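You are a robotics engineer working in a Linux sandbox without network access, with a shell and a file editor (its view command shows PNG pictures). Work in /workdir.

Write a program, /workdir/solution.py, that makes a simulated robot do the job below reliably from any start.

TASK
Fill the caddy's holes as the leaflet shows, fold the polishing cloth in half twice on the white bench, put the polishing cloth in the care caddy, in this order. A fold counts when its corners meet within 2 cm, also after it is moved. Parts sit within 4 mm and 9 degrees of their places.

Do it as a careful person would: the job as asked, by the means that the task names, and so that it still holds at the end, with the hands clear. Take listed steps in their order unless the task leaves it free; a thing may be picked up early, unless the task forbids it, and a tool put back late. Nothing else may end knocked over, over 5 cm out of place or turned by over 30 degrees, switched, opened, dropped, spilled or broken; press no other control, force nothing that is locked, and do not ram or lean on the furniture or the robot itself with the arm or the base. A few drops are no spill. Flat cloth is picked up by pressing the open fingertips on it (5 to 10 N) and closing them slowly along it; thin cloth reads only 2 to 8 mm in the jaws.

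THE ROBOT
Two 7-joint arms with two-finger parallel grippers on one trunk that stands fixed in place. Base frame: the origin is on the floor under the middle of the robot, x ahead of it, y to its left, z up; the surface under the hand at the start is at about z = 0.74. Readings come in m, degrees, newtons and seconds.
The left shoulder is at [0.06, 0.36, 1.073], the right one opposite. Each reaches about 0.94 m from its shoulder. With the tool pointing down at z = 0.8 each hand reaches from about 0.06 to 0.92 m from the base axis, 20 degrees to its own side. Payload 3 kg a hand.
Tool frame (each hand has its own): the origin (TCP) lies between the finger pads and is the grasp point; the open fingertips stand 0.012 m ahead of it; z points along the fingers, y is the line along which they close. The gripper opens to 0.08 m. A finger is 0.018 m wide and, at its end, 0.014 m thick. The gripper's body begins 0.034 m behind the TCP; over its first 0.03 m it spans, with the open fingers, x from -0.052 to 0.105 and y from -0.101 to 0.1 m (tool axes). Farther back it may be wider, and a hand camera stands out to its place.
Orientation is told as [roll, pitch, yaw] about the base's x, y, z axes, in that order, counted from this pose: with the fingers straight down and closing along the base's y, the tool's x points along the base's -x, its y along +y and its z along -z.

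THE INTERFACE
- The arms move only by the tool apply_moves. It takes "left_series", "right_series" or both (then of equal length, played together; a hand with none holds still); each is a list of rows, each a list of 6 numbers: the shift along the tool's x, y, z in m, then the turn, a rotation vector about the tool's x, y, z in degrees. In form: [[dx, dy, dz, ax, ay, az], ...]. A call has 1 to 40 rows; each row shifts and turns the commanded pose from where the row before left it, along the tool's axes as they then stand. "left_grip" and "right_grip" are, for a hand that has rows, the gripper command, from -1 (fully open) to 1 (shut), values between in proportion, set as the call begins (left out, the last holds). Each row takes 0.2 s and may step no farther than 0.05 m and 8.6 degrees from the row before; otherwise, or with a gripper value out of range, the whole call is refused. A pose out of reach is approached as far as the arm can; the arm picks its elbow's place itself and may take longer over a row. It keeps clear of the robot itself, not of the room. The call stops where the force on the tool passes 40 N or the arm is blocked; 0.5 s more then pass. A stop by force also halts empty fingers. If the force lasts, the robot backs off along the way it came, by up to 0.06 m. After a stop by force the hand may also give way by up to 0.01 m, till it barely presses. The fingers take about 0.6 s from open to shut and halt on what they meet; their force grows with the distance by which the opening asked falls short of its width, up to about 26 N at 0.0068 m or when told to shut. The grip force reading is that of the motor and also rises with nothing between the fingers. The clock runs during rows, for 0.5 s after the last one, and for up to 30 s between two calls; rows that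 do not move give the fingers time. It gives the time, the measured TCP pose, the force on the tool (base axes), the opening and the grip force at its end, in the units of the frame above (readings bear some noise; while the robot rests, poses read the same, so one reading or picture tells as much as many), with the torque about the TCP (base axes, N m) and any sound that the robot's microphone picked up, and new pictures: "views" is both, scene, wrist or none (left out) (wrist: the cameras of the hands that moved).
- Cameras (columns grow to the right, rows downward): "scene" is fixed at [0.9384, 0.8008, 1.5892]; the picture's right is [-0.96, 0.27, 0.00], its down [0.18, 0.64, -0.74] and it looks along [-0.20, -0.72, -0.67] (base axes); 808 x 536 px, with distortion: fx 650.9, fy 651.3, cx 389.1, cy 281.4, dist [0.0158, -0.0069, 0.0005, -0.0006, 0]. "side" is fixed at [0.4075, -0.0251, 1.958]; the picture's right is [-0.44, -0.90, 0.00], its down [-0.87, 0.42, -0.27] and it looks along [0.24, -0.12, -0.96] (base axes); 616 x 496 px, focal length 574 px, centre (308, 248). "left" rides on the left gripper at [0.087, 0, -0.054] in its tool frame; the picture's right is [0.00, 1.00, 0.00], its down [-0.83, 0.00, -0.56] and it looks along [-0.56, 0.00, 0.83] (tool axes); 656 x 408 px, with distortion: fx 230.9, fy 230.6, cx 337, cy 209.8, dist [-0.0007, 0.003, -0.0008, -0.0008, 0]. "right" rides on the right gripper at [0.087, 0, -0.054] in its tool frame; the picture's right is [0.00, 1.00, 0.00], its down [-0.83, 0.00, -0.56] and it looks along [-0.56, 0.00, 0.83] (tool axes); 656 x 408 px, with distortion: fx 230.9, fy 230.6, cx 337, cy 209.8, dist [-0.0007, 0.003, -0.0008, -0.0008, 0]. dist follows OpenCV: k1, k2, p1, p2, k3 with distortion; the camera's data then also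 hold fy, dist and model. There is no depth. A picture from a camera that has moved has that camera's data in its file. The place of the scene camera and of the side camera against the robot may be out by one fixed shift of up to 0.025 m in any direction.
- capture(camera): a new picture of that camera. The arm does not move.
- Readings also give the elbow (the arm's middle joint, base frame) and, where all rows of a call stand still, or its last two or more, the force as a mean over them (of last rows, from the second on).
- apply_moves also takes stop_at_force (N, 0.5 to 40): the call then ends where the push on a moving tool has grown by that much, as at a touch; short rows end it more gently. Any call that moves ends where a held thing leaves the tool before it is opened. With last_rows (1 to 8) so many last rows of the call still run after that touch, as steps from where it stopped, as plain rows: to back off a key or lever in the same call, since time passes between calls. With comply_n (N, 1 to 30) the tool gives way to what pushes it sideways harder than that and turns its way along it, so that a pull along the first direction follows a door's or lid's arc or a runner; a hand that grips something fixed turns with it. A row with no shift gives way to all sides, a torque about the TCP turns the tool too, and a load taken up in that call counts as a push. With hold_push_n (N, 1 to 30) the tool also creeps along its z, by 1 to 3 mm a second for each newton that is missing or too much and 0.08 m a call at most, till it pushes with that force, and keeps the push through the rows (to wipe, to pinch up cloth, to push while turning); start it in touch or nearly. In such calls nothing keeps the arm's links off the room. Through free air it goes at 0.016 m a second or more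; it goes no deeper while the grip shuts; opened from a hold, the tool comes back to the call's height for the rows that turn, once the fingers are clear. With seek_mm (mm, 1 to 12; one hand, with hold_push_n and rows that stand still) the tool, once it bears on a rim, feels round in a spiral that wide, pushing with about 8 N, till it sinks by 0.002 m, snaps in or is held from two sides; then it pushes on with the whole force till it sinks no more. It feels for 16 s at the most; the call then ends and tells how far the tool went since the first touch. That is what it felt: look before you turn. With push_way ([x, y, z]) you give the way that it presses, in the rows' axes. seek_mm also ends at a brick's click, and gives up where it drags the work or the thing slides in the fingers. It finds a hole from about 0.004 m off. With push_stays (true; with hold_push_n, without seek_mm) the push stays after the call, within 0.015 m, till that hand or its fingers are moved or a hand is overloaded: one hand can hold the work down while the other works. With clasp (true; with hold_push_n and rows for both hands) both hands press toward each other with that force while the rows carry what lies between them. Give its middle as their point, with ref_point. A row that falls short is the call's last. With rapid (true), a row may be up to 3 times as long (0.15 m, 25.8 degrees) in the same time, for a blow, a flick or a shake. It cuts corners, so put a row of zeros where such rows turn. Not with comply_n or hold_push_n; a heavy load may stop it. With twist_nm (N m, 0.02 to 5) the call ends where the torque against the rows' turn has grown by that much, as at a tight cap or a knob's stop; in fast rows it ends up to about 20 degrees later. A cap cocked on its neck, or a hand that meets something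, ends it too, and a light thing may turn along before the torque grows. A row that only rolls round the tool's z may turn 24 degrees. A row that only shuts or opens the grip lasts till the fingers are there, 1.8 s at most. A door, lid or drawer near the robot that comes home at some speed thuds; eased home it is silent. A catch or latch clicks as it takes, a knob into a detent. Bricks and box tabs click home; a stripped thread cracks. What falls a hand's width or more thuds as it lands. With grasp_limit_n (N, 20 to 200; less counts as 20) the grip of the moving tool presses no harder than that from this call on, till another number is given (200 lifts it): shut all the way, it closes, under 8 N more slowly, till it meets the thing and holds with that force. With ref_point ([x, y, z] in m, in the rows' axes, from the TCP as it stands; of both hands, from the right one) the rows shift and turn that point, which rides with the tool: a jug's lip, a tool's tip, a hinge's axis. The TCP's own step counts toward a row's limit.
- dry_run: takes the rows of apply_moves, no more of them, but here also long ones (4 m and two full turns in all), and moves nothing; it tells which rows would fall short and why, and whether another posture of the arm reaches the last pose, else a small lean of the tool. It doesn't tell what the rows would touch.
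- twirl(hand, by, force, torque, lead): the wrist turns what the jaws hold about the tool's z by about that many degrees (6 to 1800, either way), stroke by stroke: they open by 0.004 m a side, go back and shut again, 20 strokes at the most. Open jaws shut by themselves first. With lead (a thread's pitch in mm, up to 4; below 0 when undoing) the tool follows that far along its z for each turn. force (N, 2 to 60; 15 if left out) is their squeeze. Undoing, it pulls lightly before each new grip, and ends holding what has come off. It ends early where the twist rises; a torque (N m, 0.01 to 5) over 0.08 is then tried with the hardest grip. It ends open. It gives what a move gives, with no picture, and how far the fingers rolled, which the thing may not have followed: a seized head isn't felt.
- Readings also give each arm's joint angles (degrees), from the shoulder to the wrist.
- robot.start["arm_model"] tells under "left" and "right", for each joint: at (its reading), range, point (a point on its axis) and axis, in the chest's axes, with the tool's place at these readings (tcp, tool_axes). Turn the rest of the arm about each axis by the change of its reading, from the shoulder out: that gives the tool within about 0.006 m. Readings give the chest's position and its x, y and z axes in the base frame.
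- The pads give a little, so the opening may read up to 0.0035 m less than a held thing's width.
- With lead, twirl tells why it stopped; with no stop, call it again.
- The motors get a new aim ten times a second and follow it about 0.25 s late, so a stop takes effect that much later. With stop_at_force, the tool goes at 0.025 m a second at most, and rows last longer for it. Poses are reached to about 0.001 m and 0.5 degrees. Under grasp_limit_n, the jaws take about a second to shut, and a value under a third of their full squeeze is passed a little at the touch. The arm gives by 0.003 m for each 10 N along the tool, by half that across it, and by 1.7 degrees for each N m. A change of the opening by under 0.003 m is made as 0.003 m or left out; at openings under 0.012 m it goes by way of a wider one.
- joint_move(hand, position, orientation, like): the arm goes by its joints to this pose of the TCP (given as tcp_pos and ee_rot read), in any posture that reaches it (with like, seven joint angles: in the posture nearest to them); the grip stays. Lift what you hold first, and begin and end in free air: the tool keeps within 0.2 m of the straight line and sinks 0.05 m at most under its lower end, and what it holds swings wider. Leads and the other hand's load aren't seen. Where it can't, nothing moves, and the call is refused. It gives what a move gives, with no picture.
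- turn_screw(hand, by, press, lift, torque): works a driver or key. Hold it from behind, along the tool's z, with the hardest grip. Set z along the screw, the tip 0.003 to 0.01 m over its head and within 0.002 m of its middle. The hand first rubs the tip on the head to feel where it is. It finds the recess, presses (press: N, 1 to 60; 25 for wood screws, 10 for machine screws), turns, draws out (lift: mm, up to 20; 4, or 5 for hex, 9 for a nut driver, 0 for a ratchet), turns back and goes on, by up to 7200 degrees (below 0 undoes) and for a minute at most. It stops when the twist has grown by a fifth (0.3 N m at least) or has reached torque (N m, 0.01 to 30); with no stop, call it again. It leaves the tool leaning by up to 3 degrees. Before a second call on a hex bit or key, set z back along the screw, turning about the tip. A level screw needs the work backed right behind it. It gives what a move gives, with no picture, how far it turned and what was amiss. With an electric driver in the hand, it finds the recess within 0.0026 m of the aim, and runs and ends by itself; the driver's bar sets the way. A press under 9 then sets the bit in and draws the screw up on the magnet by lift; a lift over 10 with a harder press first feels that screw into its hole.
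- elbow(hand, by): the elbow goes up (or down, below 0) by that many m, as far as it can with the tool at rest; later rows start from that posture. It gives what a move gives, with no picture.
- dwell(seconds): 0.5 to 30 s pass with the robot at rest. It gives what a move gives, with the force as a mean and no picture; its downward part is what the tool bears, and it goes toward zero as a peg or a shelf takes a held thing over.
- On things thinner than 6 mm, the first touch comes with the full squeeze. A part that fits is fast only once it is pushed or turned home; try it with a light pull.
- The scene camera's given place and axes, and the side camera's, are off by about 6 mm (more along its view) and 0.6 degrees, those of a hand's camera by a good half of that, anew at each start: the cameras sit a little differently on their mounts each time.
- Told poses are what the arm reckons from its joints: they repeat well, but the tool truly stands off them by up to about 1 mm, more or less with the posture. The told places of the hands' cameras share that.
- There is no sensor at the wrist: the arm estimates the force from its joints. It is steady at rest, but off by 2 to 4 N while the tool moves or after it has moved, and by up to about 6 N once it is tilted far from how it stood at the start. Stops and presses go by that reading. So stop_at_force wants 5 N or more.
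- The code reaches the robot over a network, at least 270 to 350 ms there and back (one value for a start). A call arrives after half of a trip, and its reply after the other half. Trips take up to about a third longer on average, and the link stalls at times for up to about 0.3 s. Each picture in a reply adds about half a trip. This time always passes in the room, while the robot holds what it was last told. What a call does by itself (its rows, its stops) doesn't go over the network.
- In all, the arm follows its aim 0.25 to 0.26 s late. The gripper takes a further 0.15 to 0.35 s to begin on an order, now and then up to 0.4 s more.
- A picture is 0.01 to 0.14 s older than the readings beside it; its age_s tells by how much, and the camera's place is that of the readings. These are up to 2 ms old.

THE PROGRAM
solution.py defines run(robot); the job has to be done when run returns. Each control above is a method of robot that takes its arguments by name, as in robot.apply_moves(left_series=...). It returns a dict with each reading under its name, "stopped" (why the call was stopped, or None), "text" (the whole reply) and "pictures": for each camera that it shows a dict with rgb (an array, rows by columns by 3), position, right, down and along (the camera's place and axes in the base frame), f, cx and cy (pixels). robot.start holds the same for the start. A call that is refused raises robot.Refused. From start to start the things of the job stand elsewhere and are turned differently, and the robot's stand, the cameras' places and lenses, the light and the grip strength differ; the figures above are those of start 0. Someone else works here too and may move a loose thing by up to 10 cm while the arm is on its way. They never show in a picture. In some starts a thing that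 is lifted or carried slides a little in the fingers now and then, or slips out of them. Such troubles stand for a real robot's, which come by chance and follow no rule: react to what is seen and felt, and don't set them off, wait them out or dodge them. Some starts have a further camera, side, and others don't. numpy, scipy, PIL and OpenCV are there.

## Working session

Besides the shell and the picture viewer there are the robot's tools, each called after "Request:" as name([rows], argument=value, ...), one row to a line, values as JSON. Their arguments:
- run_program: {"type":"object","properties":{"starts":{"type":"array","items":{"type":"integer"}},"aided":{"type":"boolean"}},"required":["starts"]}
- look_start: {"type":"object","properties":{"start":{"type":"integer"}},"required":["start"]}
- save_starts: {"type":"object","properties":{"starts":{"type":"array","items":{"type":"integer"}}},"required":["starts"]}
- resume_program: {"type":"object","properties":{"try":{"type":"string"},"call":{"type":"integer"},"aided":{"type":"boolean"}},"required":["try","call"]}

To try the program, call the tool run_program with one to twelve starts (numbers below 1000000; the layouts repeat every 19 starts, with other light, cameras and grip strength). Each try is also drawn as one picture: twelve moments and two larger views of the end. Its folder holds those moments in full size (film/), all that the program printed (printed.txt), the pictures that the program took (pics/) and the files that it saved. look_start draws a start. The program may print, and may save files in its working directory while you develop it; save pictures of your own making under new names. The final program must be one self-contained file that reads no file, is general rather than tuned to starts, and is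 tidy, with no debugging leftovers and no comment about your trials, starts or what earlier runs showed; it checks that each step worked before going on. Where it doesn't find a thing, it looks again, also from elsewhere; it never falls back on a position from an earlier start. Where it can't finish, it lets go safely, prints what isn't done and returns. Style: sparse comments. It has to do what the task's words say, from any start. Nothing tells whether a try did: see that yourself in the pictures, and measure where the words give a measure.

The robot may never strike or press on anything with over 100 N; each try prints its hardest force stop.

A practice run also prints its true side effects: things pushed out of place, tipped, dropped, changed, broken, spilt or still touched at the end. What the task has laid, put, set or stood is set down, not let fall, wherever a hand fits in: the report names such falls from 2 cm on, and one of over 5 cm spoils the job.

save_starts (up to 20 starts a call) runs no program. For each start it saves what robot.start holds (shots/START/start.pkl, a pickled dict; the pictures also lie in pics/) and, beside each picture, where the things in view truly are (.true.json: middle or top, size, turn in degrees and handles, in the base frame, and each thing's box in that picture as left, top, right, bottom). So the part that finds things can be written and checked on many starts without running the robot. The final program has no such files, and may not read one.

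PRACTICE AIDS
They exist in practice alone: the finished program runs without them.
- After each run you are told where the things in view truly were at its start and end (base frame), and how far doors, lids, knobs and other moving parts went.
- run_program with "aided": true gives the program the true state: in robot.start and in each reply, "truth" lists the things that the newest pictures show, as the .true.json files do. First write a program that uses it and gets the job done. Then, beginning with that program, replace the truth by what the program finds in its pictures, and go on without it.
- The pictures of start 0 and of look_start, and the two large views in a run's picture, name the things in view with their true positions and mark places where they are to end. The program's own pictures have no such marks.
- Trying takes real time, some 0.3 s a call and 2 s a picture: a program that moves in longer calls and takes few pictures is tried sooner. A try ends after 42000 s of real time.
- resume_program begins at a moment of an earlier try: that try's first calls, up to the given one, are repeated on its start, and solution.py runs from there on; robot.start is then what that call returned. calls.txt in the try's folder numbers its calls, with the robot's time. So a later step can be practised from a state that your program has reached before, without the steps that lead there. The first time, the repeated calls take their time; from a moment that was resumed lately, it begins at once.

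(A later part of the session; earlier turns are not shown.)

```bash
cd /workdir; ls; wc -l src/*; cat src/f_cloth.py
```

```text
__pycache__
dev
pics
runs
shots
solution.py
src
src_028
src_029
start0
v
   86 src/a_head.py
  173 src/b1_view.py
  218 src/b2_parts.py
   50 src/b3_cloth.py
  138 src/c_arms.py
  177 src/d_bench.py
  334 src/e_fill.py
  286 src/f_cloth.py
   26 src/z_run.py
 1488 total


# Fingertip paths as advance and height in m, then the share of the scooping roll.
LAY = [(0, 0.135), (0.02, 0.118), (0.045, 0.098), (0.07, 0.075), (0.095, 0.05), (0.118, 0.026), (0.135, 0.012), (0.145, 0.008)]
PEEL = [(0.003, 0.03, 0.15), (0.007, 0.058, 0), (0.02, 0.095, 0), (0.042, 0.122, 0), (0.07, 0.133, 0)]
ARC = [(-0.111, 0.116), (-0.08, 0.1), (-0.058, 0.081), (-0.038, 0.06), (-0.022, 0.039), (-0.01, 0.019), (-0.003, 0.006), (0, 0)]
HANG = [(0.005, 0.025, 0.9), (0.02, 0.06, 0.7), (0.05, 0.1, 0.4), (0.07, 0.135, 0.15), (0.08, 0.17, 0), (0.08, 0.29, 0)]
DRAPE = [(-0.148, 0.128), (-0.118, 0.118), (-0.088, 0.102), (-0.063, 0.082), (-0.04, 0.056), (-0.023, 0.03), (-0.011, 0.01), (0, 0)]
SIDE = 0.302
# The least opening that tells of so many layers in the jaws.
LAYERS = {2: 0.0014, 3: 0.00215, 4: 0.00283}
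ROLL, LEAN = 25, 5
STRIP_OVER, SQUARE_OVER, GAP = 0.0163, 0.025, 0.007
INSET, SPAN, LAND, ASIDE = 0.016, 0.114, 0.012, 0.03
# The weave's middle line lies this far ahead of the middles of the cloth's wavy left and right edge.
WEAVE = (0.0033, -0.0007)
SHORT = 0.012


def by_tips(p, R):
    return p - TIP * R[:, 2], R


def astride(middle, yaw, half=0.131):
    """Both hands back to back on a line, the left one toward that bearing."""
    return {"left": by_tips(middle + heading(yaw) * half, ori(yaw - 180)), "right": by_tips(middle - heading(yaw) * half, ori(yaw))}


def sideways(hand, roll=0.0, lean=0.0):
    """Jaws closing along x with the camera outward; a roll tips the fingers away from the robot."""
    return about(Y, -ROLL * roll) @ ori(90 if hand == "right" else -90, lean)


def measures(c, length, width, within):
    """Whether the corners span a rectangle of that size."""
    sides = np.sort(norm(c - np.roll(c, 1, 0)))
    return abs(sides - [width, width, length, length]).max() < within


class Folder(Filler):
    """Folds the cloth and lays it in the caddy's tray."""

    def together(self, stands, **options):
        self.follow({h: [s[h] for s in stands] for h in stands[0]}, **options)
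        return not self.reading["stopped"] and all(self.near(h, goal, 0.012) for h, goal in stands[-1].items())

    def has_cloth(self, hands, layers, margin=0.0):
        return all(self.width(h) > LAYERS[layers] + margin for h in hands)

    def release(self, hands, opening=0.04):
        DBG.tag = 'loose'  #D
        self.rest(hands, 3, grip=opening)
        self.shift(hands, Z * 0.14, step=0.02)

    def see_cloth(self, yaw=90, z=1.0, level=FLAT):
        """The cloth's border from above."""
        for _ in range(5):
            if self.cloth is None:
                self.cloth = rough_cloth(self.look(SURVEY + [((0.55, 0.15, 1.05), 60)]))
                continue
            view = self.look([(at(self.cloth + heading(yaw) * 0.02, z), yaw)], lean=-20)[0]
            border, area = outline(view, self.cloth, level)
            before, self.cloth = self.cloth, border.mean(0) if area > 0.008 else None
            if self.cloth is not None and norm(self.cloth - before) < 0.04:
                return border
        raise Trouble("the cloth was not found")

    def drag(self, p, yaw, to, turn=0.0):
        """Press the right hand's open fingertips on the cloth and slide it."""
        DBG.tag = 'drag'  #D
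        self.travel("right", p + Z * 0.06, ori(yaw), grip=0.08)
        self.go("right", p + Z * (TIP + 0.008), ori(yaw), step=0.02)
        self.rest(["right"], 5, hold_push_n=5)
        z = self.pose("right")[0][2]
        way = [(at(q, z), ori(yaw + turn)) for q in (p + 0.3 * (to - p), to + unit(to - p) * 0.0015)]
        self.follow({"right": way}, step=0.008, turn=4, hold_push_n=5)
        self.shift(["right"], Z * 0.08, step=0.02)
        self.cloth = at(to, FLAT) + about(Z, turn) @ at(self.cloth - p, 0)

    def lift_middle(self):
        """Pinch both ends of the flat cloth's middle line and lift it; return that line's middle and bearing."""
        for _ in range(6):
            DBG.tag = 'flat'  #D
            border = self.see_cloth(180, 1.04)
            c = corners(border, 0)
            DBG.cloth('flat', c)  #D
            if not measures(c, SIDE, SIDE, 0.04):
                raise Trouble("the cloth does not lie flat")
            left, right = ((c[i] + c[3 - i]) / 2 + unit(c[3 - i] - c[i]) * WEAVE[i] for i in (0, 1))
            middle, yaw = (left + right) / 2, bearing(left - right)
            lack = 0.012 - ease("right", *astride(middle, yaw)["right"])
            if lack > 0:
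                spot = c[1] + unit(middle - c[1]) * 0.075
                self.drag(spot, yaw + 45, spot + unit(c[1] - middle) * (lack + 0.015))
                continue
            for hand in ("right", "left"):
                self.posture(hand, *ELBOW_OUT[hand])
            DBG.tag = 'pinch'  #D
            for hand in ("right", "left"):
                self.travel(hand, *astride(at(middle, 0.9), yaw, 0.14)[hand], grip=0.04)
            self.together([astride(middle + Z * 0.05, yaw)] * 3, views="wrist")
            if unmoved(self.view("right"), border) and self.together([astride(middle + Z * 0.001, yaw)], step=0.02):
                for count, opening in ((3, None), (1, 0.028), (1, 0.016), (4, 0.0)):
                    self.rest(HANDS, count, grip=opening, hold_push_n=7)
                L('# held', mm([self.width(h) for h in HANDS]))  #D
                way = [astride(middle + Z * z, yaw) for z in (0.015, 0.04, 0.075, 0.11, 0.145, 0.16)]
                if max(map(self.width, HANDS)) < 0.003 and self.has_cloth(HANDS, 2):
                    DBG.tag = 'hoist'  #D
                    if self.together(way) and self.has_cloth(HANDS, 2):
                        return middle, yaw
                    self.together([astride(middle + Z * 0.008, yaw)], step=0.02)
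            L('# pinch again')  #D
            self.release(HANDS, 0.05)
        raise Trouble("the cloth could not be pinched")

    def lane(self):
        """y of the strip's fold: clear of the other things and within the left arm's reach."""
        balls = self.balls()
        balls = balls[(balls[:, 0] < self.edge + np.where(balls[:, 2] > 0.78, 0.385, 0.32)) & (balls[:, 2] > BENCH)]
        y = (balls[:, 1] + balls[:, 3] + np.where(balls[:, 2] > HOLDER_TOP, 0.12, 0.043)).max(initial=-0.05)
        while ease("left", *astride(np.array([self.edge + 0.135, y, FLAT]), 0)["left"]) < 0.02 and y < 0.2:
            y += 0.005
        return y

    def first_fold(self):
        """Lift the middle line and lay the doubled cloth down with one end over the bench's edge."""
        middle, yaw = self.lift_middle()
        hem = np.array([self.edge - STRIP_OVER + 0.1505, self.lane() + 0.155, FLAT])
        way = [astride(middle + (hem + Y * 0.02 - middle) * u + Z * 0.16, yaw * (1 - u)) for u in np.linspace(0, 1, 14)[1:]]
        turned = self.together(way + way[-1:] * 3)
        DBG.tag = 'lay'  #D
        if not (turned and self.together([astride(hem - Y * u + Z * z, 0) for u, z in LAY])):
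            raise Trouble("the doubled cloth could not be laid down")
        self.release(HANDS, 0.05)
        (left, _), (right, _) = self.pose("left"), self.pose("right")
        DBG.tag = 'apart'  #D
        self.together([{"left": (left + a, ori(turn - 180)), "right": (right + b, ori(turn))} for a, b, turn in (
            ([0, 0.08, 0.02], [0, -0.04, 0.06], 10), ([-0.02, 0.2, 0.05], [0.04, -0.06, 0.08], 50), ([-0.06, 0.28, 0.08], [0.1, -0.06, 0.1], 90))])
        self.cloth = hem - Y * 0.08

    def overhang(self, border, y):
        return self.edge - border[abs(border[:, 1] - y) < 0.008, 0].min(initial=1)

    def scoop(self, spots, lean, over, layers):
        """Slip a finger under the cloth where it overhangs the bench's edge, at a y for each hand, and close on it."""
        def stand(out, z, roll=1.0, opening=0.08):
            turns = {h: sideways(h, roll, lean) for h in spots}
            return {h: by_tips(np.array([self.edge - GAP - out, spots[h], FLAT + z]) + R[:, 1] * np.sign(R[0, 1]) * opening / 2, R)
                    for h, R in turns.items()}

        for hand in spots:
            self.posture(hand, *ELBOW_OUT[hand])
        DBG.tag = 'to scoop'  #D
        ahead = np.clip(self.edge - 0.49, -0.08, 0)
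        way = [stand(ahead, 0.16, 0), stand(0.75 * ahead, 0.08, 0), stand(0, 0.03, 0.3), stand(over + 0.01, 0.015, 0.7),
               stand(over + 0.006, -0.021)]
        ready = self.together(way, step=0.025, turn=5)
        DBG.tag = 'scoop'  #D
        if ready and self.together([stand(0.001, -0.021), stand(0, 0.003)], step=0.005):
            for opening in (0.062, 0.044, 0.026):
                self.together([stand(0, 0.003, 1, opening)], step=0.004, grip=opening)
            self.rest(spots, 1, grip=0.013)
            self.rest(spots, 3, grip=0.0)
            DBG.peek(self, spots)  #D
            L('# scooped', mm([self.width(h) for h in spots]))  #D
            if self.has_cloth(spots, layers, 0.0002) and self.together([stand(0, 0.012, 0.7, 0)] * 3) and self.has_cloth(spots, layers):
                return True
            self.together([stand(0, 0.003, 1, 0)], step=0.004)
            self.rest(spots, 3, grip=0.02)
            self.together([stand(0.03, 0.015, 0.7, 0.02)], step=0.006)
        self.together(way[2::-1], step=0.02, grip=0.08)
        return False

    def second_fold(self):
        """Take the strip's near corners and lay them on the far ones."""
        wanted = STRIP_OVER
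        for attempt in range(10):
            DBG.tag = 'strip'  #D
            border = self.see_cloth()
            c = corners(border, 0)
            DBG.cloth('strip', c)  #D
            if not measures(c, SIDE, SIDE / 2, 0.03):
                raise Trouble("the first fold did not come out even")
            skew, y = bearing(c[2] + c[3] - c[0] - c[1]), c[0, 1] - INSET
            # The raised loop along the fold looks longer from above than it is.
            over, inner = self.overhang(border, y), self.overhang(border, y - SPAN) - 0.006
            L('# over', mm([over, inner]), 'skew %.1f' % skew, 'edge err', mm(self.edge - DBG.edge()))  #D
            if abs(skew) > 4 or max(abs(over - wanted), 0.4 * abs(inner - wanted)) > 0.0025 + 0.0005 * attempt:
                length = 0.7 * over + 0.3 * inner + self.cloth[0] - self.edge if abs(skew) <= 4 else SIDE / 2
                goal = [self.edge - wanted + length, np.clip(self.cloth[1], self.lane() + 0.07, self.lane() + 0.09), FLAT]
                self.drag(self.cloth, 90 + skew, np.array(goal), -skew * (abs(skew) > 2))
            elif self.scoop({"right": y - SPAN, "left": y}, LEAN, over + 0.002, 2):
                break
            else:
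                wanted = min(wanted + 0.003, SQUARE_OVER)
        else:
            raise Trouble("the strip's corners could not be gripped")

        def stand(p, roll=0.0):
            return {h: by_tips(p - Y * SPAN * (h == "right"), sideways(h, roll, LEAN)) for h in HANDS}

        start, pull = np.array([self.edge - GAP, y, FLAT]), 0.0
        DBG.cloth('scooped', origin=start)  #D
        while ease("right", *stand(start + X * (0.265 - pull))["right"]) < 0.015 and pull < 0.08:
            pull += 0.005
        DBG.tag = 'lift'  #D
        way = [stand(start + X * (u - pull * z / 0.133) + Z * z, roll) for u, z, roll in PEEL]
        lifted = self.together(way + way[-1:] * 2, step=0.02, views="wrist")
        border, area = outline(self.view("right"), start + X * 0.2)
        if not (lifted and area and self.has_cloth(HANDS, 2)):
            raise Trouble("the strip's corners could not be lifted")
        far = corner(border, 45)
        DBG.cloth('lifted %.3f' % pull, origin=far)  #D
        end = far - X * (over - GAP + SHORT) - Y * (INSET + 0.001) + Z * LAND
        DBG.tag = 'arc'  #D
        if not self.together([stand(end + X * u + Z * z) for u, z in ARC], step=0.02):
            raise Trouble("the strip's corners could not be brought across")
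        DBG.peek(self, HANDS)  #D
        DBG.cloth('landed', origin=far)  #D
        self.release(HANDS)
        self.cloth = far - [0.075, 0.075, 0]

    def take_square(self):
        """Turn the square's loose edges to the robot, slide them over the bench's edge and grip them."""
        DBG.tag = 'square'  #D
        c = corners(self.see_cloth(z=0.95), 0)
        DBG.cloth('square', c)  #D
        if not measures(c, SIDE / 2, SIDE / 2, 0.03):
            raise Trouble("the second fold did not come out even")
        yaw = bearing(c[3] - c[0])
        spot = (c[0] + c[3]) / 2 + heading(yaw - 90) * 0.045
        self.drag(spot, yaw + 90, np.array([self.edge + 0.043 - SQUARE_OVER, self.lane() + 0.085, FLAT]), 90 - yaw)
        wanted = SQUARE_OVER
        for attempt in range(12):
            DBG.tag = 'edge'  #D
            border = self.see_cloth(z=0.95)
            c = corners(border, 0)
            middle, skew = (c[0] + c[1]) / 2, bearing(c[0] - c[1]) - 90
            over = self.overhang(border, middle[1] + ASIDE)
            DBG.cloth('edge %.1f skew %.1f' % (over * 1000, skew), origin=np.array([self.edge, middle[1] + ASIDE, FLAT]))  #D
            excess = over - wanted
            if abs(excess) > 0.0025 + 0.0003 * attempt or abs(skew) > 10:
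                spot = middle + heading(skew) * max(0.045, 0.03 + over)
                self.drag(spot, 180 + skew, spot + X * excess, -skew * (abs(skew) > 10))
            elif self.scoop({"right": middle[1] + ASIDE}, 0, over, 4):
                return np.array([self.edge - GAP, middle[1] + ASIDE, FLAT + 0.003]), over - GAP
            else:
                wanted = min(wanted + 0.005, 0.04)
        raise Trouble("the folded cloth could not be gripped")

    def lay_in_tray(self):
        tips, flap = self.take_square()
        DBG.cloth('scooped4', origin=tips)  #D
        DBG.tag = 'hang'  #D
        self.follow({"right": [by_tips(tips + X * u + Z * z, sideways("right", roll)) for u, z, roll in HANG]}, step=0.025)
        DBG.tag = 'carry'  #D
        yaw = self.caddy[2] % 180
        views = self.look([(at(self.caddy, 1.05) - heading(yaw) * 0.06, yaw)], ())
        DBG.cloth('hung')  #D
        if rough_caddy(views, [], self.caddy) is not self.caddy:
            L('# note caddy doubted')  #D
            self.renew(self.look_at(at(self.caddy, 0), (), 1.05))
        middle, yaw = self.tray(), self.caddy[2] % 180
        R = ori(yaw)
        end = middle + R[:, 1] * (0.06 - flap) + heading(yaw) * 0.55 * ASIDE + Z * LAND
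        way = [by_tips(end + R[:, 1] * u + Z * z, R) for u, z in DRAPE]
        DBG.tag = 'tray'  #D
        if not (self.travel("right", at(way[0][0], 1.04), R, ()) and self.has_cloth(["right"], 3)):
            raise Trouble("the folded cloth could not be carried to the caddy")
        self.follow({"right": [(at(way[0][0], 0.93), R)] * 3 + way}, step=0.02)
        DBG.peek(self, ['right']); DBG.cloth('down')  #D
        self.release(["right"])
        self.cloth = middle
        for _ in range(4):
            DBG.tag = 'end'  #D
            border = self.see_cloth(z=0.97, level=TRAY + 0.005)
            local = (border - middle) @ about(Z, yaw)[:, :2]
            DBG.cloth('END %s %s %s' % (mm(local.min(0)), mm(local.max(0)), round(wrap(yaw - self.caddy[2]))))  #D
            if (abs(local) < TRAY_HALF).all():
                return
            off = about(Z, yaw)[:, :2] @ (local.min(0) + local.max(0)) / 2
            spot = middle + heading(yaw) * 0.02 + Z * 0.005
            if norm(off) < 0.004 or norm(off) > 0.07:
                break
            self.drag(spot + off, yaw, spot)
        raise Trouble("the cloth does not lie wholly in the caddy's tray")
```

```bash
cd /workdir; cat src/a_head.py src/c_arms.py src/z_run.py; cat dev/build.sh; cat dev/var.py
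```

```text
"""Fill the care caddy, fold the polishing cloth twice and lay it in the caddy's tray."""
from collections import namedtuple

import cv2
import numpy as np
from scipy import ndimage
from scipy.optimize import least_squares
from scipy.spatial.transform import Rotation as Rot

X, Y, Z = np.eye(3)
DOWN = np.diag([-1.0, 1.0, -1.0])
HANDS = ("left", "right")
SHOULDER = {"left": np.array([0.06, 0.36, 1.073]), "right": np.array([0.06, -0.36, 1.073])}
BENCH, FLAT, TRAY, SOCKET, HOLDER_TOP, RIM = 0.740, 0.7415, 0.746, 0.748, 0.760, 0.7745
CADDY, HOLDER, TRAY_HALF = (0.266, 0.26), (0.164, 0.036), (0.1, 0.124)
TIP, CAMERA, GAZE = 0.012, np.array([0.087, 0, -0.054]), np.array([-0.56, 0, 0.83])
LEAFLET_SLOPE = 0.635

# Low and high corners of boxes in tool axes that cover a shut finger and the rest of the hand.
FINGER = np.array([[(-10, 0, -12), (-11, 0, -40)], [(10, 16, 12), (11, 28, -12)]]) / 1000
BODY = np.array([[(-24, -102, -55), (-33, -104, -110), (-53, -23, -110), (0, -20, -110), (-70, -70, -280)],
                 [(24, 102, -34), (33, 104, -50), (0, 23, -38), (107, 20, -35), (70, 70, -110)]]) / 1000

# Lengths in mm. hole: place along the row and radius; hold: grip height and width;
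# bands: from, to, radius and colour.
Kind = namedtuple("Kind", "hole hold bands")
KINDS = {
    "polish bottle": Kind((99, 22.1), (110, 24), [(0, 50.3, 21, "blue"), (50.3, 80.8, 21, "label"),
                                                  (80.8, 88, 20.8, "blue"), (100.3, 117, 11.8, "white")]),
    "oil bottle": Kind((44, 18.1), (95, 24), [(0, 34.8, 17, "brown"), (42.3, 65.5, 17, "label"),
                                              (65.5, 74, 16.8, "brown"), (85.8, 102, 11.9, "black")]),
    "marker": Kind((2, 10.2), (80, 19), [(0, 60, 9, "grey"), (60, 96, 9.2, "black")]),
    "brush": Kind((-34, 8.2), (77, 15), [(0, 71, 6.9, "green"), (87.6, 102.3, 7.3, "cream")]),
    "red crayon": Kind((-70, 11.2), (51, 20), [(0, 58, 10, "red"), (58, 72, 8.4, "black")]),
    "yellow crayon": Kind((-108, 11.2), (51, 20), [(0, 58, 10, "yellow"), (58, 72, 8.4, "tan")]),
}


class Trouble(Exception):
    pass


def unit(v):
    return v / np.maximum(np.linalg.norm(v, axis=-1, keepdims=True), 1e-9)


def norm(v):
    return np.linalg.norm(v, axis=-1)


def at(p, z):
    return np.array([p[0], p[1], z])


def heading(deg):
    a = np.radians(deg)
    return np.stack([np.cos(a), np.sin(a), 0 * a], -1)


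def bearing(v):
    return np.degrees(np.arctan2(v[1], v[0]))


def wrap(deg):
    return (deg + 180) % 360 - 180


def about(axis, deg):
    return Rot.from_rotvec(unit(axis) * np.radians(deg)).as_matrix()


def ori(yaw, lean=0.0):
    """Tool axes; a positive lean tips the fingers away from the camera's side."""
    return Rot.from_euler("yz", [-lean, yaw], degrees=True).as_matrix() @ DOWN


def angle_between(a, b):
    return np.degrees(Rot.from_matrix(a.T @ b).magnitude())


def height(name):
    return KINDS[name].bands[-1][1] / 1000


def radius(name):
    return KINDS[name].bands[0][2] / 1000


class Arms:
    """Absolute poses on top of the robot's relative rows."""

    def __init__(self, robot):
        self.robot, self.reading, self.asked = robot, robot.start, dict.fromkeys(HANDS, 0.08)

    def pose(self, hand):
        turn = Rot.from_euler("xyz", self.reading[hand + "_ee_rot"], degrees=True)
        return np.array(self.reading[hand + "_tcp_pos"]), turn.as_matrix() @ DOWN

    def width(self, hand):
        return self.reading[hand + "_grip_width"]

    def rows(self, ways, step, turn):
        now = {h: self.pose(h) for h in ways}
        rows = {h: [] for h in ways}
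        for goals in zip(*ways.values()):
            legs = {h: (p - now[h][0], Rot.from_matrix(now[h][1].T @ R).as_rotvec()) for h, (p, R) in zip(ways, goals)}
            n = max(1, *(int(np.ceil(max(norm(s) / step, np.degrees(norm(w)) / turn))) for s, w in legs.values()))
            for h, (shift, w) in legs.items():
                for i in range(n):
                    axes = now[h][1] @ Rot.from_rotvec(w * i / n).as_matrix()
                    rows[h].append([*(shift @ axes / n).tolist(), *(np.degrees(w) / n).tolist()])
            now = dict(zip(ways, goals))
        return rows

    def play(self, rows, grip=None, **options):
        """grip: the opening asked, in m."""
        for h in rows if grip is not None else ():
            self.asked[h], options[h + "_grip"] = grip, float(np.clip(1 - grip / 0.04, -1, 1))
        for i in range(0, len(next(iter(rows.values()))), 40):
            self.reading = self.robot.apply_moves(**{h + "_series": r[i:i + 40] for h, r in rows.items()}, **options)
            DBG.call(self.reading, rows)  #D
            if self.reading["stopped"]:
                return False
        return True

    def follow(self, ways, step=0.04, turn=8.0, **options):
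        """Move through the poses; tell whether the last one was reached."""
        done = self.play(self.rows(ways, step, turn), **options)
        if done and not all(self.near(h, way[-1]) for h, way in ways.items()): L('!! short', DBG.tag, [(mm(self.pose(h)[0] - w[-1][0]), round(angle_between(self.pose(h)[1], w[-1][1]))) for h, w in ways.items()])  #D
        return done and all(self.near(h, way[-1]) for h, way in ways.items())

    def near(self, hand, goal, within=0.005):
        p, R = self.pose(hand)
        return norm(p - goal[0]) < within and angle_between(R, goal[1]) < 4

    def go(self, hand, p, R, **options):
        return self.follow({hand: [(p, R)]}, **options)

    def shift(self, hands, by, **options):
        return self.follow({h: [(self.pose(h)[0] + by, self.pose(h)[1])] for h in hands}, **options)

    def rest(self, hands, count, **options):
        return self.play({h: [[0.0] * 6] * count for h in hands}, **options)

    def reaches(self, hand, way):
        rows = self.rows({hand: way}, 0.3, 45.0)[hand]
        try:
            return "every row is in reach" in self.robot.dry_run(**{hand + "_series": rows})["text"]
        except self.robot.Refused:
            return False


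def hand_gap(p, R, opening, balls):
    """Distance from the hand to the balls (x, y, z, radius), and from its body to the bench."""
    low, high = np.hstack([np.add(FINGER, [0, opening / 2, 0]), BODY])
    q = (balls[:, :3] - p) @ R
    q[:, 1] = abs(q[:, 1])
    gap = norm(np.maximum(np.maximum(low - q[:, None], q[:, None] - high), 0)).min(1) - balls[:, 3]
    return min(gap.min(initial=1), p[2] + np.minimum(*BODY * R[2]).sum(1).min() - BENCH)


def clear(p, R, load, balls):
    """Whether the hand, and a held part even if it has slid down, keep away from the balls."""
    near = balls[norm(balls[:, :3] - p) < 0.3]
    if not load:
        return hand_gap(p, R, 0.05, near) > 0.018
    own = part_balls(load[0], p + R @ load[1], R @ load[2])[::2]
    own = np.vstack([own, own - [0, 0, 0.025 - radius(load[0]), 0]])
    gap = (norm(own[:, None, :3] - near[:, :3]) - own[:, 3:] - near[:, 3]).min(initial=1)
    return min(gap, hand_gap(p, R, 2 * radius(load[0]), near)) > 0.01


def in_sight(p, R, points, balls):
    """Whether the hand's camera looks down on the points with no ball in between."""
    eye = p + R @ CAMERA
    rays = points - eye
    if (unit(rays) @ R @ GAZE).min() < 0.79 or unit(rays)[:, 2].mean() > -0.55:
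        return False
    along = np.clip((balls[:, :3] - eye) @ rays.T / (rays ** 2).sum(1), 0, 1)
    return (norm(eye + along[..., None] * rays - balls[:, None, :3]) > balls[:, 3:]).all()


def wrist_place(hand, p, R):
    z = R[:, 2]
    out = p - 0.21 * z - SHOULDER[hand]
    return p - 0.21 * z - 0.088 * unit(out - (out @ z) * z)


def ease(hand, p, R):
    """How far (m, roughly) a pose is from the arm's full stretch, full fold and straight wrist."""
    wrist = wrist_place(hand, p, R) - SHOULDER[hand]
    span = norm(wrist)
    if span > 0.719:
        return 0.719 - span
    bend = np.arccos(np.clip((span ** 2 + 0.393 ** 2 - 0.327 ** 2) / (2 * span * 0.393), -1, 1)) - 0.21
    forearm = about(np.cross(Z, wrist), np.degrees(bend)) @ unit(wrist)
    return min(0.719 - span, span - 0.25, 0.1 * np.arccos(np.clip(forearm @ R[:, 2], -1, 1)))


def drawn_in(hand, p, R, margin):
    """The pose, moved toward the shoulder as far as the arm's reach demands."""
    while ease(hand, p, R) < margin and norm((p - SHOULDER[hand])[:2]) > 0.5:
        p = p - unit(at(p - SHOULDER[hand], 0)) * 0.01
    return p, R


def yaw_range(hand, p):
    middle = bearing(p - SHOULDER[hand]) + (45 if hand == "right" else -45)
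    return middle - 150, middle + 150


def sweep(hand, a, b, turn=45.0, step=1.0, bow=0.0):
    """Poses from a to b, bowed out to the left, that roll the wrist the way its range allows."""
    ends = []
    for p, R in (a, b):
        lean = Rot.from_rotvec(unit(np.cross(R[:, 2], Z)) * np.arccos(np.clip(-R[2, 2], -1, 1)))
        middle = np.mean(yaw_range(hand, p))
        yaw = middle + wrap(bearing(-lean.inv().apply(R[:, 0])) - middle)
        ends.append(np.r_[p, lean.as_rotvec(degrees=True) @ about(Z, yaw), yaw])
    change = ends[1] - ends[0]
    count = int(max(norm(change[3:]) / turn, norm(change[:3]) / step)) + 2
    aside = np.outer(np.sin(np.linspace(0, np.pi, count)), np.cross(Z, unit(at(change, 0)))) * bow
    return [(x[:3] + out, about(Z, x[6]) @ about(x[3:6], norm(x[3:6])) @ DOWN)
            for x, out in zip(np.linspace(*ends, count), aside)]


def withdraw(job):
    """Lower whatever is still held till it bears on something, let go and take the hands away."""
    hands = [h for h in HANDS if job.asked[h] == 0]
    if hands:
        job.shift(hands, Z * min(0.0, 0.765 - min(job.pose(h)[0][2] for h in hands)), step=0.01, stop_at_force=6)
        job.release(hands, 0.05)
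    for hand in HANDS:
        job.park(hand)


def run(robot):
    job = Folder(robot)
    steps = [("fill the caddy's holes", job.fill), ("fold the cloth once", job.first_fold),
             ("fold the cloth a second time", job.second_fold), ("put the cloth in the caddy", job.lay_in_tray)]
    steps = DBG.begin(job, steps)  #D
    for i, (_, step) in enumerate(steps):
        try:
            step()
        except (Trouble, robot.Refused) as trouble:
            L('!! crash', traceback.format_exc())  #D
            print(f"Stopped: {trouble}. Not done: {'; '.join(name for name, _ in steps[i:])}.")
            break
    withdraw(job)
    L('## clock', job.reading['clock'])  #D
#!/bin/bash
# build.sh  -> dev build (dev/var.py sets variants);  build.sh final -> clean program
cd /workdir
if [ "$1" = final ]; then cat src/*.py | grep -v '#D$' > solution.py
else cat src/a_head.py dev/dbg.py $(ls src/*.py | grep -v a_head) dev/var.py > solution.py; fi
python -m py_compile solution.py && wc -l solution.py


PARTS, CLOTH, DROP = True, True, {}
VAR = [{}]
```

```bash
cd /workdir; cat src/d_bench.py src/b3_cloth.py; cat dev/dbg.py
```

```text
PARK = {"left": (np.array([0.5, 0.48, 1.06]), ori(-60)), "right": (np.array([0.5, -0.48, 1.06]), ori(60))}
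# Postures as place, yaw and joint angles. With the elbow out the wrist stays bent low down near the trunk.
ELBOW_UP = ([0.575, -0.33, 1.06], 0, [0, -5, 0, 125, 0, 60, 0])
ELBOW_OUT = {"left": ([0.5, 0.3, 1.0], -90, [-87, 63, 106, 138, -61, 80, -38]),
             "right": ([0.5, -0.12, 1.0], 90, [-59, 52, 98, 129, -55, 73, -23])}
SURVEY = [((0.62, -0.02, 1.04), -65), ((0.66, 0, 1.04), 0), ((0.66, -0.3, 1.04), 0), ((0.66, -0.26, 1.04), 90),
          ((0.7, -0.2, 1.05), 170)]
BENCH_BOX = (0.3, 1.0, -0.55, 0.4)


def around(spot, reach):
    return spot[0] - reach, spot[0] + reach, spot[1] - reach, spot[1] + reach


class Bench(Arms):
    """What is known of the things on the bench, and moving and looking among them."""

    def __init__(self, robot):
        super().__init__(robot)
        self.fix = {h: np.zeros(6) for h in HANDS}
        self.parts, self.seated = {}, []
        self.caddy = self.holder = self.leaflet = self.edge = self.cloth = None

    def view(self, hand):
        return View(self.reading["pictures"][hand], self.fix[hand], self.pose(hand), self.width(hand))

    def tray(self):
        return at(self.caddy, TRAY) - heading(self.caddy[2]) * 0.03

    def balls(self, skip=None):
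        poses = {**self.parts, **{n: (hole_place(self.caddy, n, SOCKET), Z) for n in self.seated}}
        balls = [part_balls(n, *pose) for n, pose in poses.items() if n != skip]
        for depth in (0.002, 0.014, 0.026) if self.caddy is not None else ():
            middle, row, side = at(self.caddy, RIM - depth), heading(self.caddy[2]), heading(self.caddy[2] + 90)
            balls += [slab_balls(middle + row * 0.102, row * 0.03, side * 0.128), slab_balls(middle - row * 0.131, row * 0.002, side * 0.128)]
            balls += [slab_balls(middle + side * s, row * 0.131, side * 0.002) for s in (-0.127, 0.127)]
        for depth in (0.002, 0.012) if self.holder is not None else ():
            balls.append(slab_balls(at(self.holder, HOLDER_TOP - depth), heading(self.holder[2]) * 0.081, heading(self.holder[2] + 90) * 0.017))
        return np.vstack(balls + [[[0, 0, 0, 0]] if self.leaflet is None else self.leaflet])

    def travel(self, hand, p, R, load=None, **options):
        """Cross at the lowest clear height; load is a held part with its foot and axis in tool axes."""
        here, turned = self.pose(hand)
        balls = self.balls(load and load[0])
        routes = grid(np.arange(min(here[2], p[2]), 1.1, 0.01), np.arange(-5, 6) * 0.02 if load else [0]).reshape(-1, 2)
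        inner = np.minimum(here, p) - [0.005, 0.02, 0.005]
        for z, bow in [*routes[np.argsort(abs(routes) @ [1, 0.3])], (1.1, 0)]:
            ends = (at(here, max(z, here[2])), turned), (at(p, max(z, p[2])), R)
            way = sweep(hand, *ends, 10, 0.02, bow)[1:-1]
            if bow and any(ease(hand, *pose) < 0.005 or (pose[0] < np.minimum(inner, [self.edge + 0.1, 1, 1])).any() for pose in way):
                continue
            if all(clear(*pose, load, balls) for pose in way):
                break
        first, *between, last = sweep(hand, *ends, 45, 0.045 if bow else 1, bow)
        return self.follow({hand: [first, *(drawn_in(hand, *pose, 0.005) for pose in between), last] + [(p, R)] * 3},
                           step=0.025 if load else 0.04, **options)

    def park(self, hand):
        if not self.near(hand, PARK[hand], 0.03):
            self.shift([hand], Z * max(0.0, 0.96 - self.pose(hand)[0][2]))
            self.travel(hand, *PARK[hand], grip=0.08)

    def posture(self, hand, p, yaw, joints):
        DBG.tag = 'ready'  #D
        self.travel(hand, np.array(p), ori(yaw), grip=0.08)
        try:
            self.reading = self.robot.joint_move(hand=hand, position=p, orientation=[0, 0, yaw], like=joints)
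            DBG.call(self.reading, [hand])  #D
        except self.robot.Refused:
            L('# note refused', traceback.format_exc()[-200:])  #D
            pass

    def look(self, stands, load=None, lean=-5):
        """Views of the right hand's camera; with no load given the hand opens."""
        self.park("left")
        views = []
        for p, yaw in stands:
            p, R = drawn_in("right", np.array(p), ori(yaw, lean), 0.02)
            while hand_gap(p, R, 0.08, self.balls()) < 0.03:
                p = p + [-0.01, 0, 0.005]
            if not self.travel("right", p, R, load, grip=0.08 if load is None else None, views="wrist"):
                self.rest(["right"], 2, views="wrist")
            views.append(self.view("right"))
        return views

    def look_at(self, spot, load=None, z=0.98):
        yaws = (-50, 40, 130)
        return self.look([(at(spot - heading(yaw) * 0.05, z), yaw) for yaw in yaws], load)

    def survey(self):
        views = [self.view("right")]
        for shift in (0, -0.08, 0.08):
            views += self.look([(np.add(p, [0, shift, 0]), yaw) for p, yaw in SURVEY])
            if self.find_caddy(views, calibrate=True) or self.find_caddy(views, rough_caddy(views, KINDS), True):
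                self.leaflet = find_leaflet(views) if self.leaflet is None else self.leaflet
                self.locate(views, BENCH_BOX, [n for n in KINDS if n not in self.parts])
                self.edge = find_edge(views)
                if len(self.parts) == len(KINDS) and self.leaflet is not None and self.edge:
                    break
        else:
            raise Trouble("the caddy, its parts, the leaflet and the bench's edge were not all found")
        self.cloth = rough_cloth(views)
        marker, brush = self.parts["marker"][0], self.parts["brush"][0]
        self.holder = np.r_[(0.75 * marker + 0.25 * brush)[:2], bearing(brush - marker)]

    def find_caddy(self, views, guess=None, calibrate=False):
        """Update the caddy's pose from its empty holes; tell whether they are where expected."""
        caddy = self.caddy if guess is None else guess
        if caddy is None:
            return False
        empty = [n for n in KINDS if n not in self.seated]
        for within in (0.008, 0.003):
            seen = [(v, n, spot_hole(v, hole_place(caddy, n), KINDS[n].hole[1] / 1000, within)) for v in views for n in empty]
            seen = [s for s in seen if s[2] is not None]
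            if len({s[1] for s in seen}) < (1 if len(views) == 1 else (len(empty) + 1) // 2):
                return False
            caddy = fit_caddy(seen, caddy, self.fix["right"] if calibrate else None)
        self.caddy = caddy
        return True

    def renew(self, views):
        """Follow the filled caddy and the holder, if they have been moved."""
        self.caddy = rough_caddy(views, [], self.caddy)
        DBG.place('caddy', self.caddy)  #D
        self.holder = find_box(views, HOLDER_TOP, HOLDER, self.holder, beside=self.caddy)
        DBG.place('holder', self.holder)  #D

    def floors(self, name, spots):
        inside = (abs((spots - at(self.caddy, 0)) @ about(Z, self.caddy[2])) < 0.13).all(1)
        if name in ("marker", "brush"):
            return np.vstack([spots + Z * TRAY, spots[~inside & (self.holder is not None)] + Z * BENCH])
        return spots + Z * np.where(inside, TRAY, BENCH)[:, None]

    def locate(self, views, box, names, least=0.45):
        """Find the parts, standing or lying; return those that were found."""
        found = []
        for name in names:
            taken = [part_balls(n, *self.parts[n]) for n in self.parts if n in found or n not in names]
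            taken += [part_balls(n, hole_place(self.caddy, n, SOCKET), Z) for n in self.seated]
            taken = np.vstack(taken + [[[0, 0, 0, 0]] if self.leaflet is None else self.leaflet])
            best = seek_part(views, name, box, False, taken, self.floors)
            if best[2] < 0.6:
                askew = seek_part(views, name, box if best[2] < 0.48 else around(best[0], 0.06), True, taken, self.floors)
                DBG.part('  up', name, *best); DBG.part('  askew', name, *askew)  #D
                # Stains pass for a lying part more easily, except for the oil bottle, which shows faintly against wood.
                best = askew if askew[2] > max(best[2] + 0.04, least + 0.12 * (name != "oil bottle")) else best
            DBG.part('locate', name, *best)  #D
            if best[2] > least:
                self.parts[name] = best[:2]
                found.append(name)
        return found

    def search(self, name, spot):
        """Look for a part around the spot, and failing that over the whole bench."""
        DBG.tag = 'search ' + name  #D
        self.parts.pop(name, None)
        for wide, least in ((False, 0.45), (True, 0.45), (False, 0.36), (True, 0.36)):
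            views = self.look(SURVEY) if wide else self.look_at(spot)
            self.find_caddy(views)
            hole = hole_place(self.caddy, name, SOCKET)
            if refine_part(views, name, hole, Z, 0.002)[2] > 0.33:
                self.parts[name] = hole, Z
                return
            box = BENCH_BOX if wide else around(spot, 0.2)
            if not self.locate(views, box, [name], least):
                continue
            self.locate(views, box, [n for n in self.parts if n != name and norm((self.parts[n][0] - spot)[:2]) < 0.15])
            foot, axis = self.parts[name]
            middle = foot + axis * height(name) / 2
            if axis[2] > 0.99 and not wide:
                return
            if self.locate(self.look_at(middle, z=0.94), around(middle, 0.08), [name], least - 0.04):
                return
            del self.parts[name]
        raise Trouble(f"the {name} was not found")


def outline(view, near, z=FLAT, reach=0.26):
    """Border points of the cloth around a spot, seen from above, and its area; no points if it is not there."""
    cell = 0.001
    span = np.arange(-reach, reach, cell)
    points = at(near, z) + grid(span, span, [0.0])[:, :, 0]
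    uv = view.project(points)
    green = greenish(sample(view.tone, uv)) & view.sees(uv)
    green = cv2.morphologyEx(np.uint8(green), cv2.MORPH_OPEN, np.ones((2, 2), np.uint8), anchor=(0, 0))
    border = max(cv2.findContours(green, cv2.RETR_EXTERNAL, cv2.CHAIN_APPROX_NONE)[0], key=cv2.contourArea, default=np.zeros((0, 1, 2), int))
    return points[border[:, 0, 1], border[:, 0, 0]], cv2.contourArea(border) * cell ** 2 if len(border) else 0.0


def rough_cloth(views):
    """Middle of the cloth, or None."""
    points = grid(np.arange(0.25, 0.95, 0.005), np.arange(-0.6, 0.6, 0.005), [FLAT])[:, :, 0]
    cover = cv2.GaussianBlur(from_above(views, lambda v: v.like("cloth"), points)[0], (0, 0), 12)
    return points[np.unravel_index(cover.argmax(), cover.shape)] if cover.max() > 0.15 else None


def corner(border, toward):
    """The corner that points to that bearing, where the two edges beside it meet."""
    tip = border[(border @ heading(toward)).argmax()]
    gap, side = norm(border - tip), (border - tip) @ heading(toward + 90)
    normals, offsets = [], []
    for sign in (-1, 1):
        edge = border[(gap > 0.006) & (gap < 0.03) & (sign * side > 0), :2]
        if len(edge) < 8:
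            return tip
        normals.append(np.linalg.svd(edge - edge.mean(0), full_matrices=False)[2][1])
        offsets.append(normals[-1] @ edge.mean(0))
    meet = at(np.linalg.lstsq(normals, offsets, rcond=None)[0], tip[2])
    return meet if norm(meet - tip) < 0.006 else tip


def corners(border, yaw):
    """Near-left, near-right, far-right and far-left corner of a cloth that lies roughly along that bearing."""
    turned = cv2.minAreaRect(np.float32(border[:, :2]))[2]
    yaw += (turned - yaw + 45) % 90 - 45
    return np.array([corner(border, yaw + a) for a in (135, 225, 315, 45)])


def unmoved(view, border):
    """Whether the cloth's border near this camera is still where it was."""
    near = norm(border - view.given) < 0.22
    border, out = border[near], unit(border[near] - border.mean(0)) * 0.005
    inner, outer = view.project(border - out), view.project(border + out)
    step = (sample(view.tone, outer) - sample(view.tone, inner))[view.sees(inner) & view.sees(outer), 0]
    return len(step) > 50 and (step > 0.12).mean() > 0.6


import os, pickle, time, traceback  #D
np.set_printoptions(precision=4, suppress=True, linewidth=200)  #D
def L(*a): print(*a, file=open('log.txt', 'a'))  #D
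def mm(v): return np.round(np.asarray(v) * 1000, 1).tolist()  #D
class DBG:  #D
    T = {}; rec = []; tag = ''  #D
    @staticmethod  #D
    def see(r):  #D
        for t in r.get('truth') or []: DBG.T[t['name'] + ('T' if 'top' in t else '')] = t  #D
        if r.get('pictures'):  #D
            DBG.rec.append({'tag': DBG.tag, 'truth': dict(DBG.T), 'seen': [t['name'] for t in r.get('truth') or []], 'pics': {c: {k: v for k, v in p.items() if k != 'rgb'} for c, p in r['pictures'].items()}, **{k: v for k, v in r.items() if k.startswith(('left_', 'right_'))}})  #D
            pickle.dump(DBG.rec, open('rec.pkl', 'wb'))  #D
    @staticmethod  #D
    def call(r, rows):  #D
        DBG.see(r)  #D
        for h in rows: L(' ', DBG.tag, h[0], r[h + '_tcp_pos'], r[h + '_ee_rot'], 'F', r[h + '_contact_force'], 'w', r[h + '_grip_width'], r['clock'], 'J', np.round(r[h + '_joint angles']).astype(int).tolist(), '!! ' + r['stopped'] if r['stopped'] else '', [l for l in r['text'].split('\n') if 'sound' in l or 'heard' in l] or '')  #D
    @staticmethod  #D
    def true(name): return next(t for n, t in DBG.T.items() if all(w in n for w in name.split()) and ('holder' in name or 'holder' not in n) and 'centre' in t)  #D
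    @staticmethod  #D
    def part(tag, name, foot, axis, q):  #D
        try: t = DBG.true(name); e = mm(foot + axis * height(name) / 2 - t['centre']), t['tilt']  #D
        except Exception: e = foot  #D
        L('#', tag, name, e, None if axis is None else round(axis[2], 2), round(q, 2))  #D
    @staticmethod  #D
    def hole(name, p):  #D
        if DBG.T: t = DBG.true('caddy'); L('# hole', name, mm((p - hole_place((*t['centre'][:2], t['yaw'] + 90), name))[:2]))  #D
    @staticmethod  #D
    def place(name, p):  #D
        if DBG.T and p is not None: t = DBG.true(name); p = mm(p[:2] - t['centre'][:2]), round((p[2] - t['yaw']) % 180 - 90, 1)  #D
        L('# place', DBG.tag, name, p, round(float(DBG.box), 2))  #D
    @staticmethod  #D
    def edge(): return DBG.T['white benchT']['top'][0] - .35 if DBG.T else 0  #D
    @staticmethod  #D
    def cloth(tag, seen=None, origin=None):  #D
        mi = lambda v: str(np.round(np.asarray(v) * 1000).astype(int).tolist()).replace(' ', '')  #D
        T = DBG.T.get('polishing cloth')  #D
        if not T: return L('##', tag, '' if seen is None else mi(seen[:, :2]))  #D
        C = np.array(T['own_corners']); D = max(norm(a - c) for a in C for c in C)  #D
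        if tag == 'flat': return L('## flat', mi((seen - C)[:, :2]))  #D
        if tag == 'strip': return L('## strip near', mi(C[[1, 2]] - seen[0]), 'far', mi(C[[0, 3]] - seen[3]), 'over', mi(DBG.edge() - C[[1, 2], 0]), 'seen', mi((seen - seen[0])[1:, :2]), mi(seen[0, 1]))  #D
        L('##', tag, mi(C - (at(C[3], .741) if origin is None else origin)), T['top_z'], T['lies_open'], 'D', mi(D))  #D
    @staticmethod  #D
    def peek(job, hands):  #D
        if DBG.T: job.rest(hands, 1, views='wrist')  #D
    @staticmethod  #D
    def begin(job, steps):  #D
        no = int(os.getcwd().split('start')[-1]); V = VAR[no % len(VAR)]; globals().update(V); L(V)  #D
        DBG.tag = 'start'; DBG.see(job.robot.start); DBG.tag = 'survey'  #D
        if not CLOTH: return steps[:1]  #D
        return steps if PARTS else [('look', job.survey)] + steps[1:]  #D
    @staticmethod  #D
    def drop(job, hand, name, p, R, load):  #D
        if name not in DROP: return  #D
        share = DROP.pop(name); here, B = job.pose(hand); q = at(here + (p - here) * share, p[2]); rng = np.random.default_rng(int(q[0] * 1e5))  #D
        while not clear(q, B, load, job.balls(name)): q = q + Z * 0.01  #D
        job.travel(hand, q, B, load); B = about(heading(rng.uniform(0, 360)), 24) @ B; job.go(hand, q, B)  #D
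        job.rest([hand], 1, grip=0.06); job.shift([hand], Z * 0.08); job.rest([hand], 1, grip=0.0); L('# DROPPED', name, q)  #D
```

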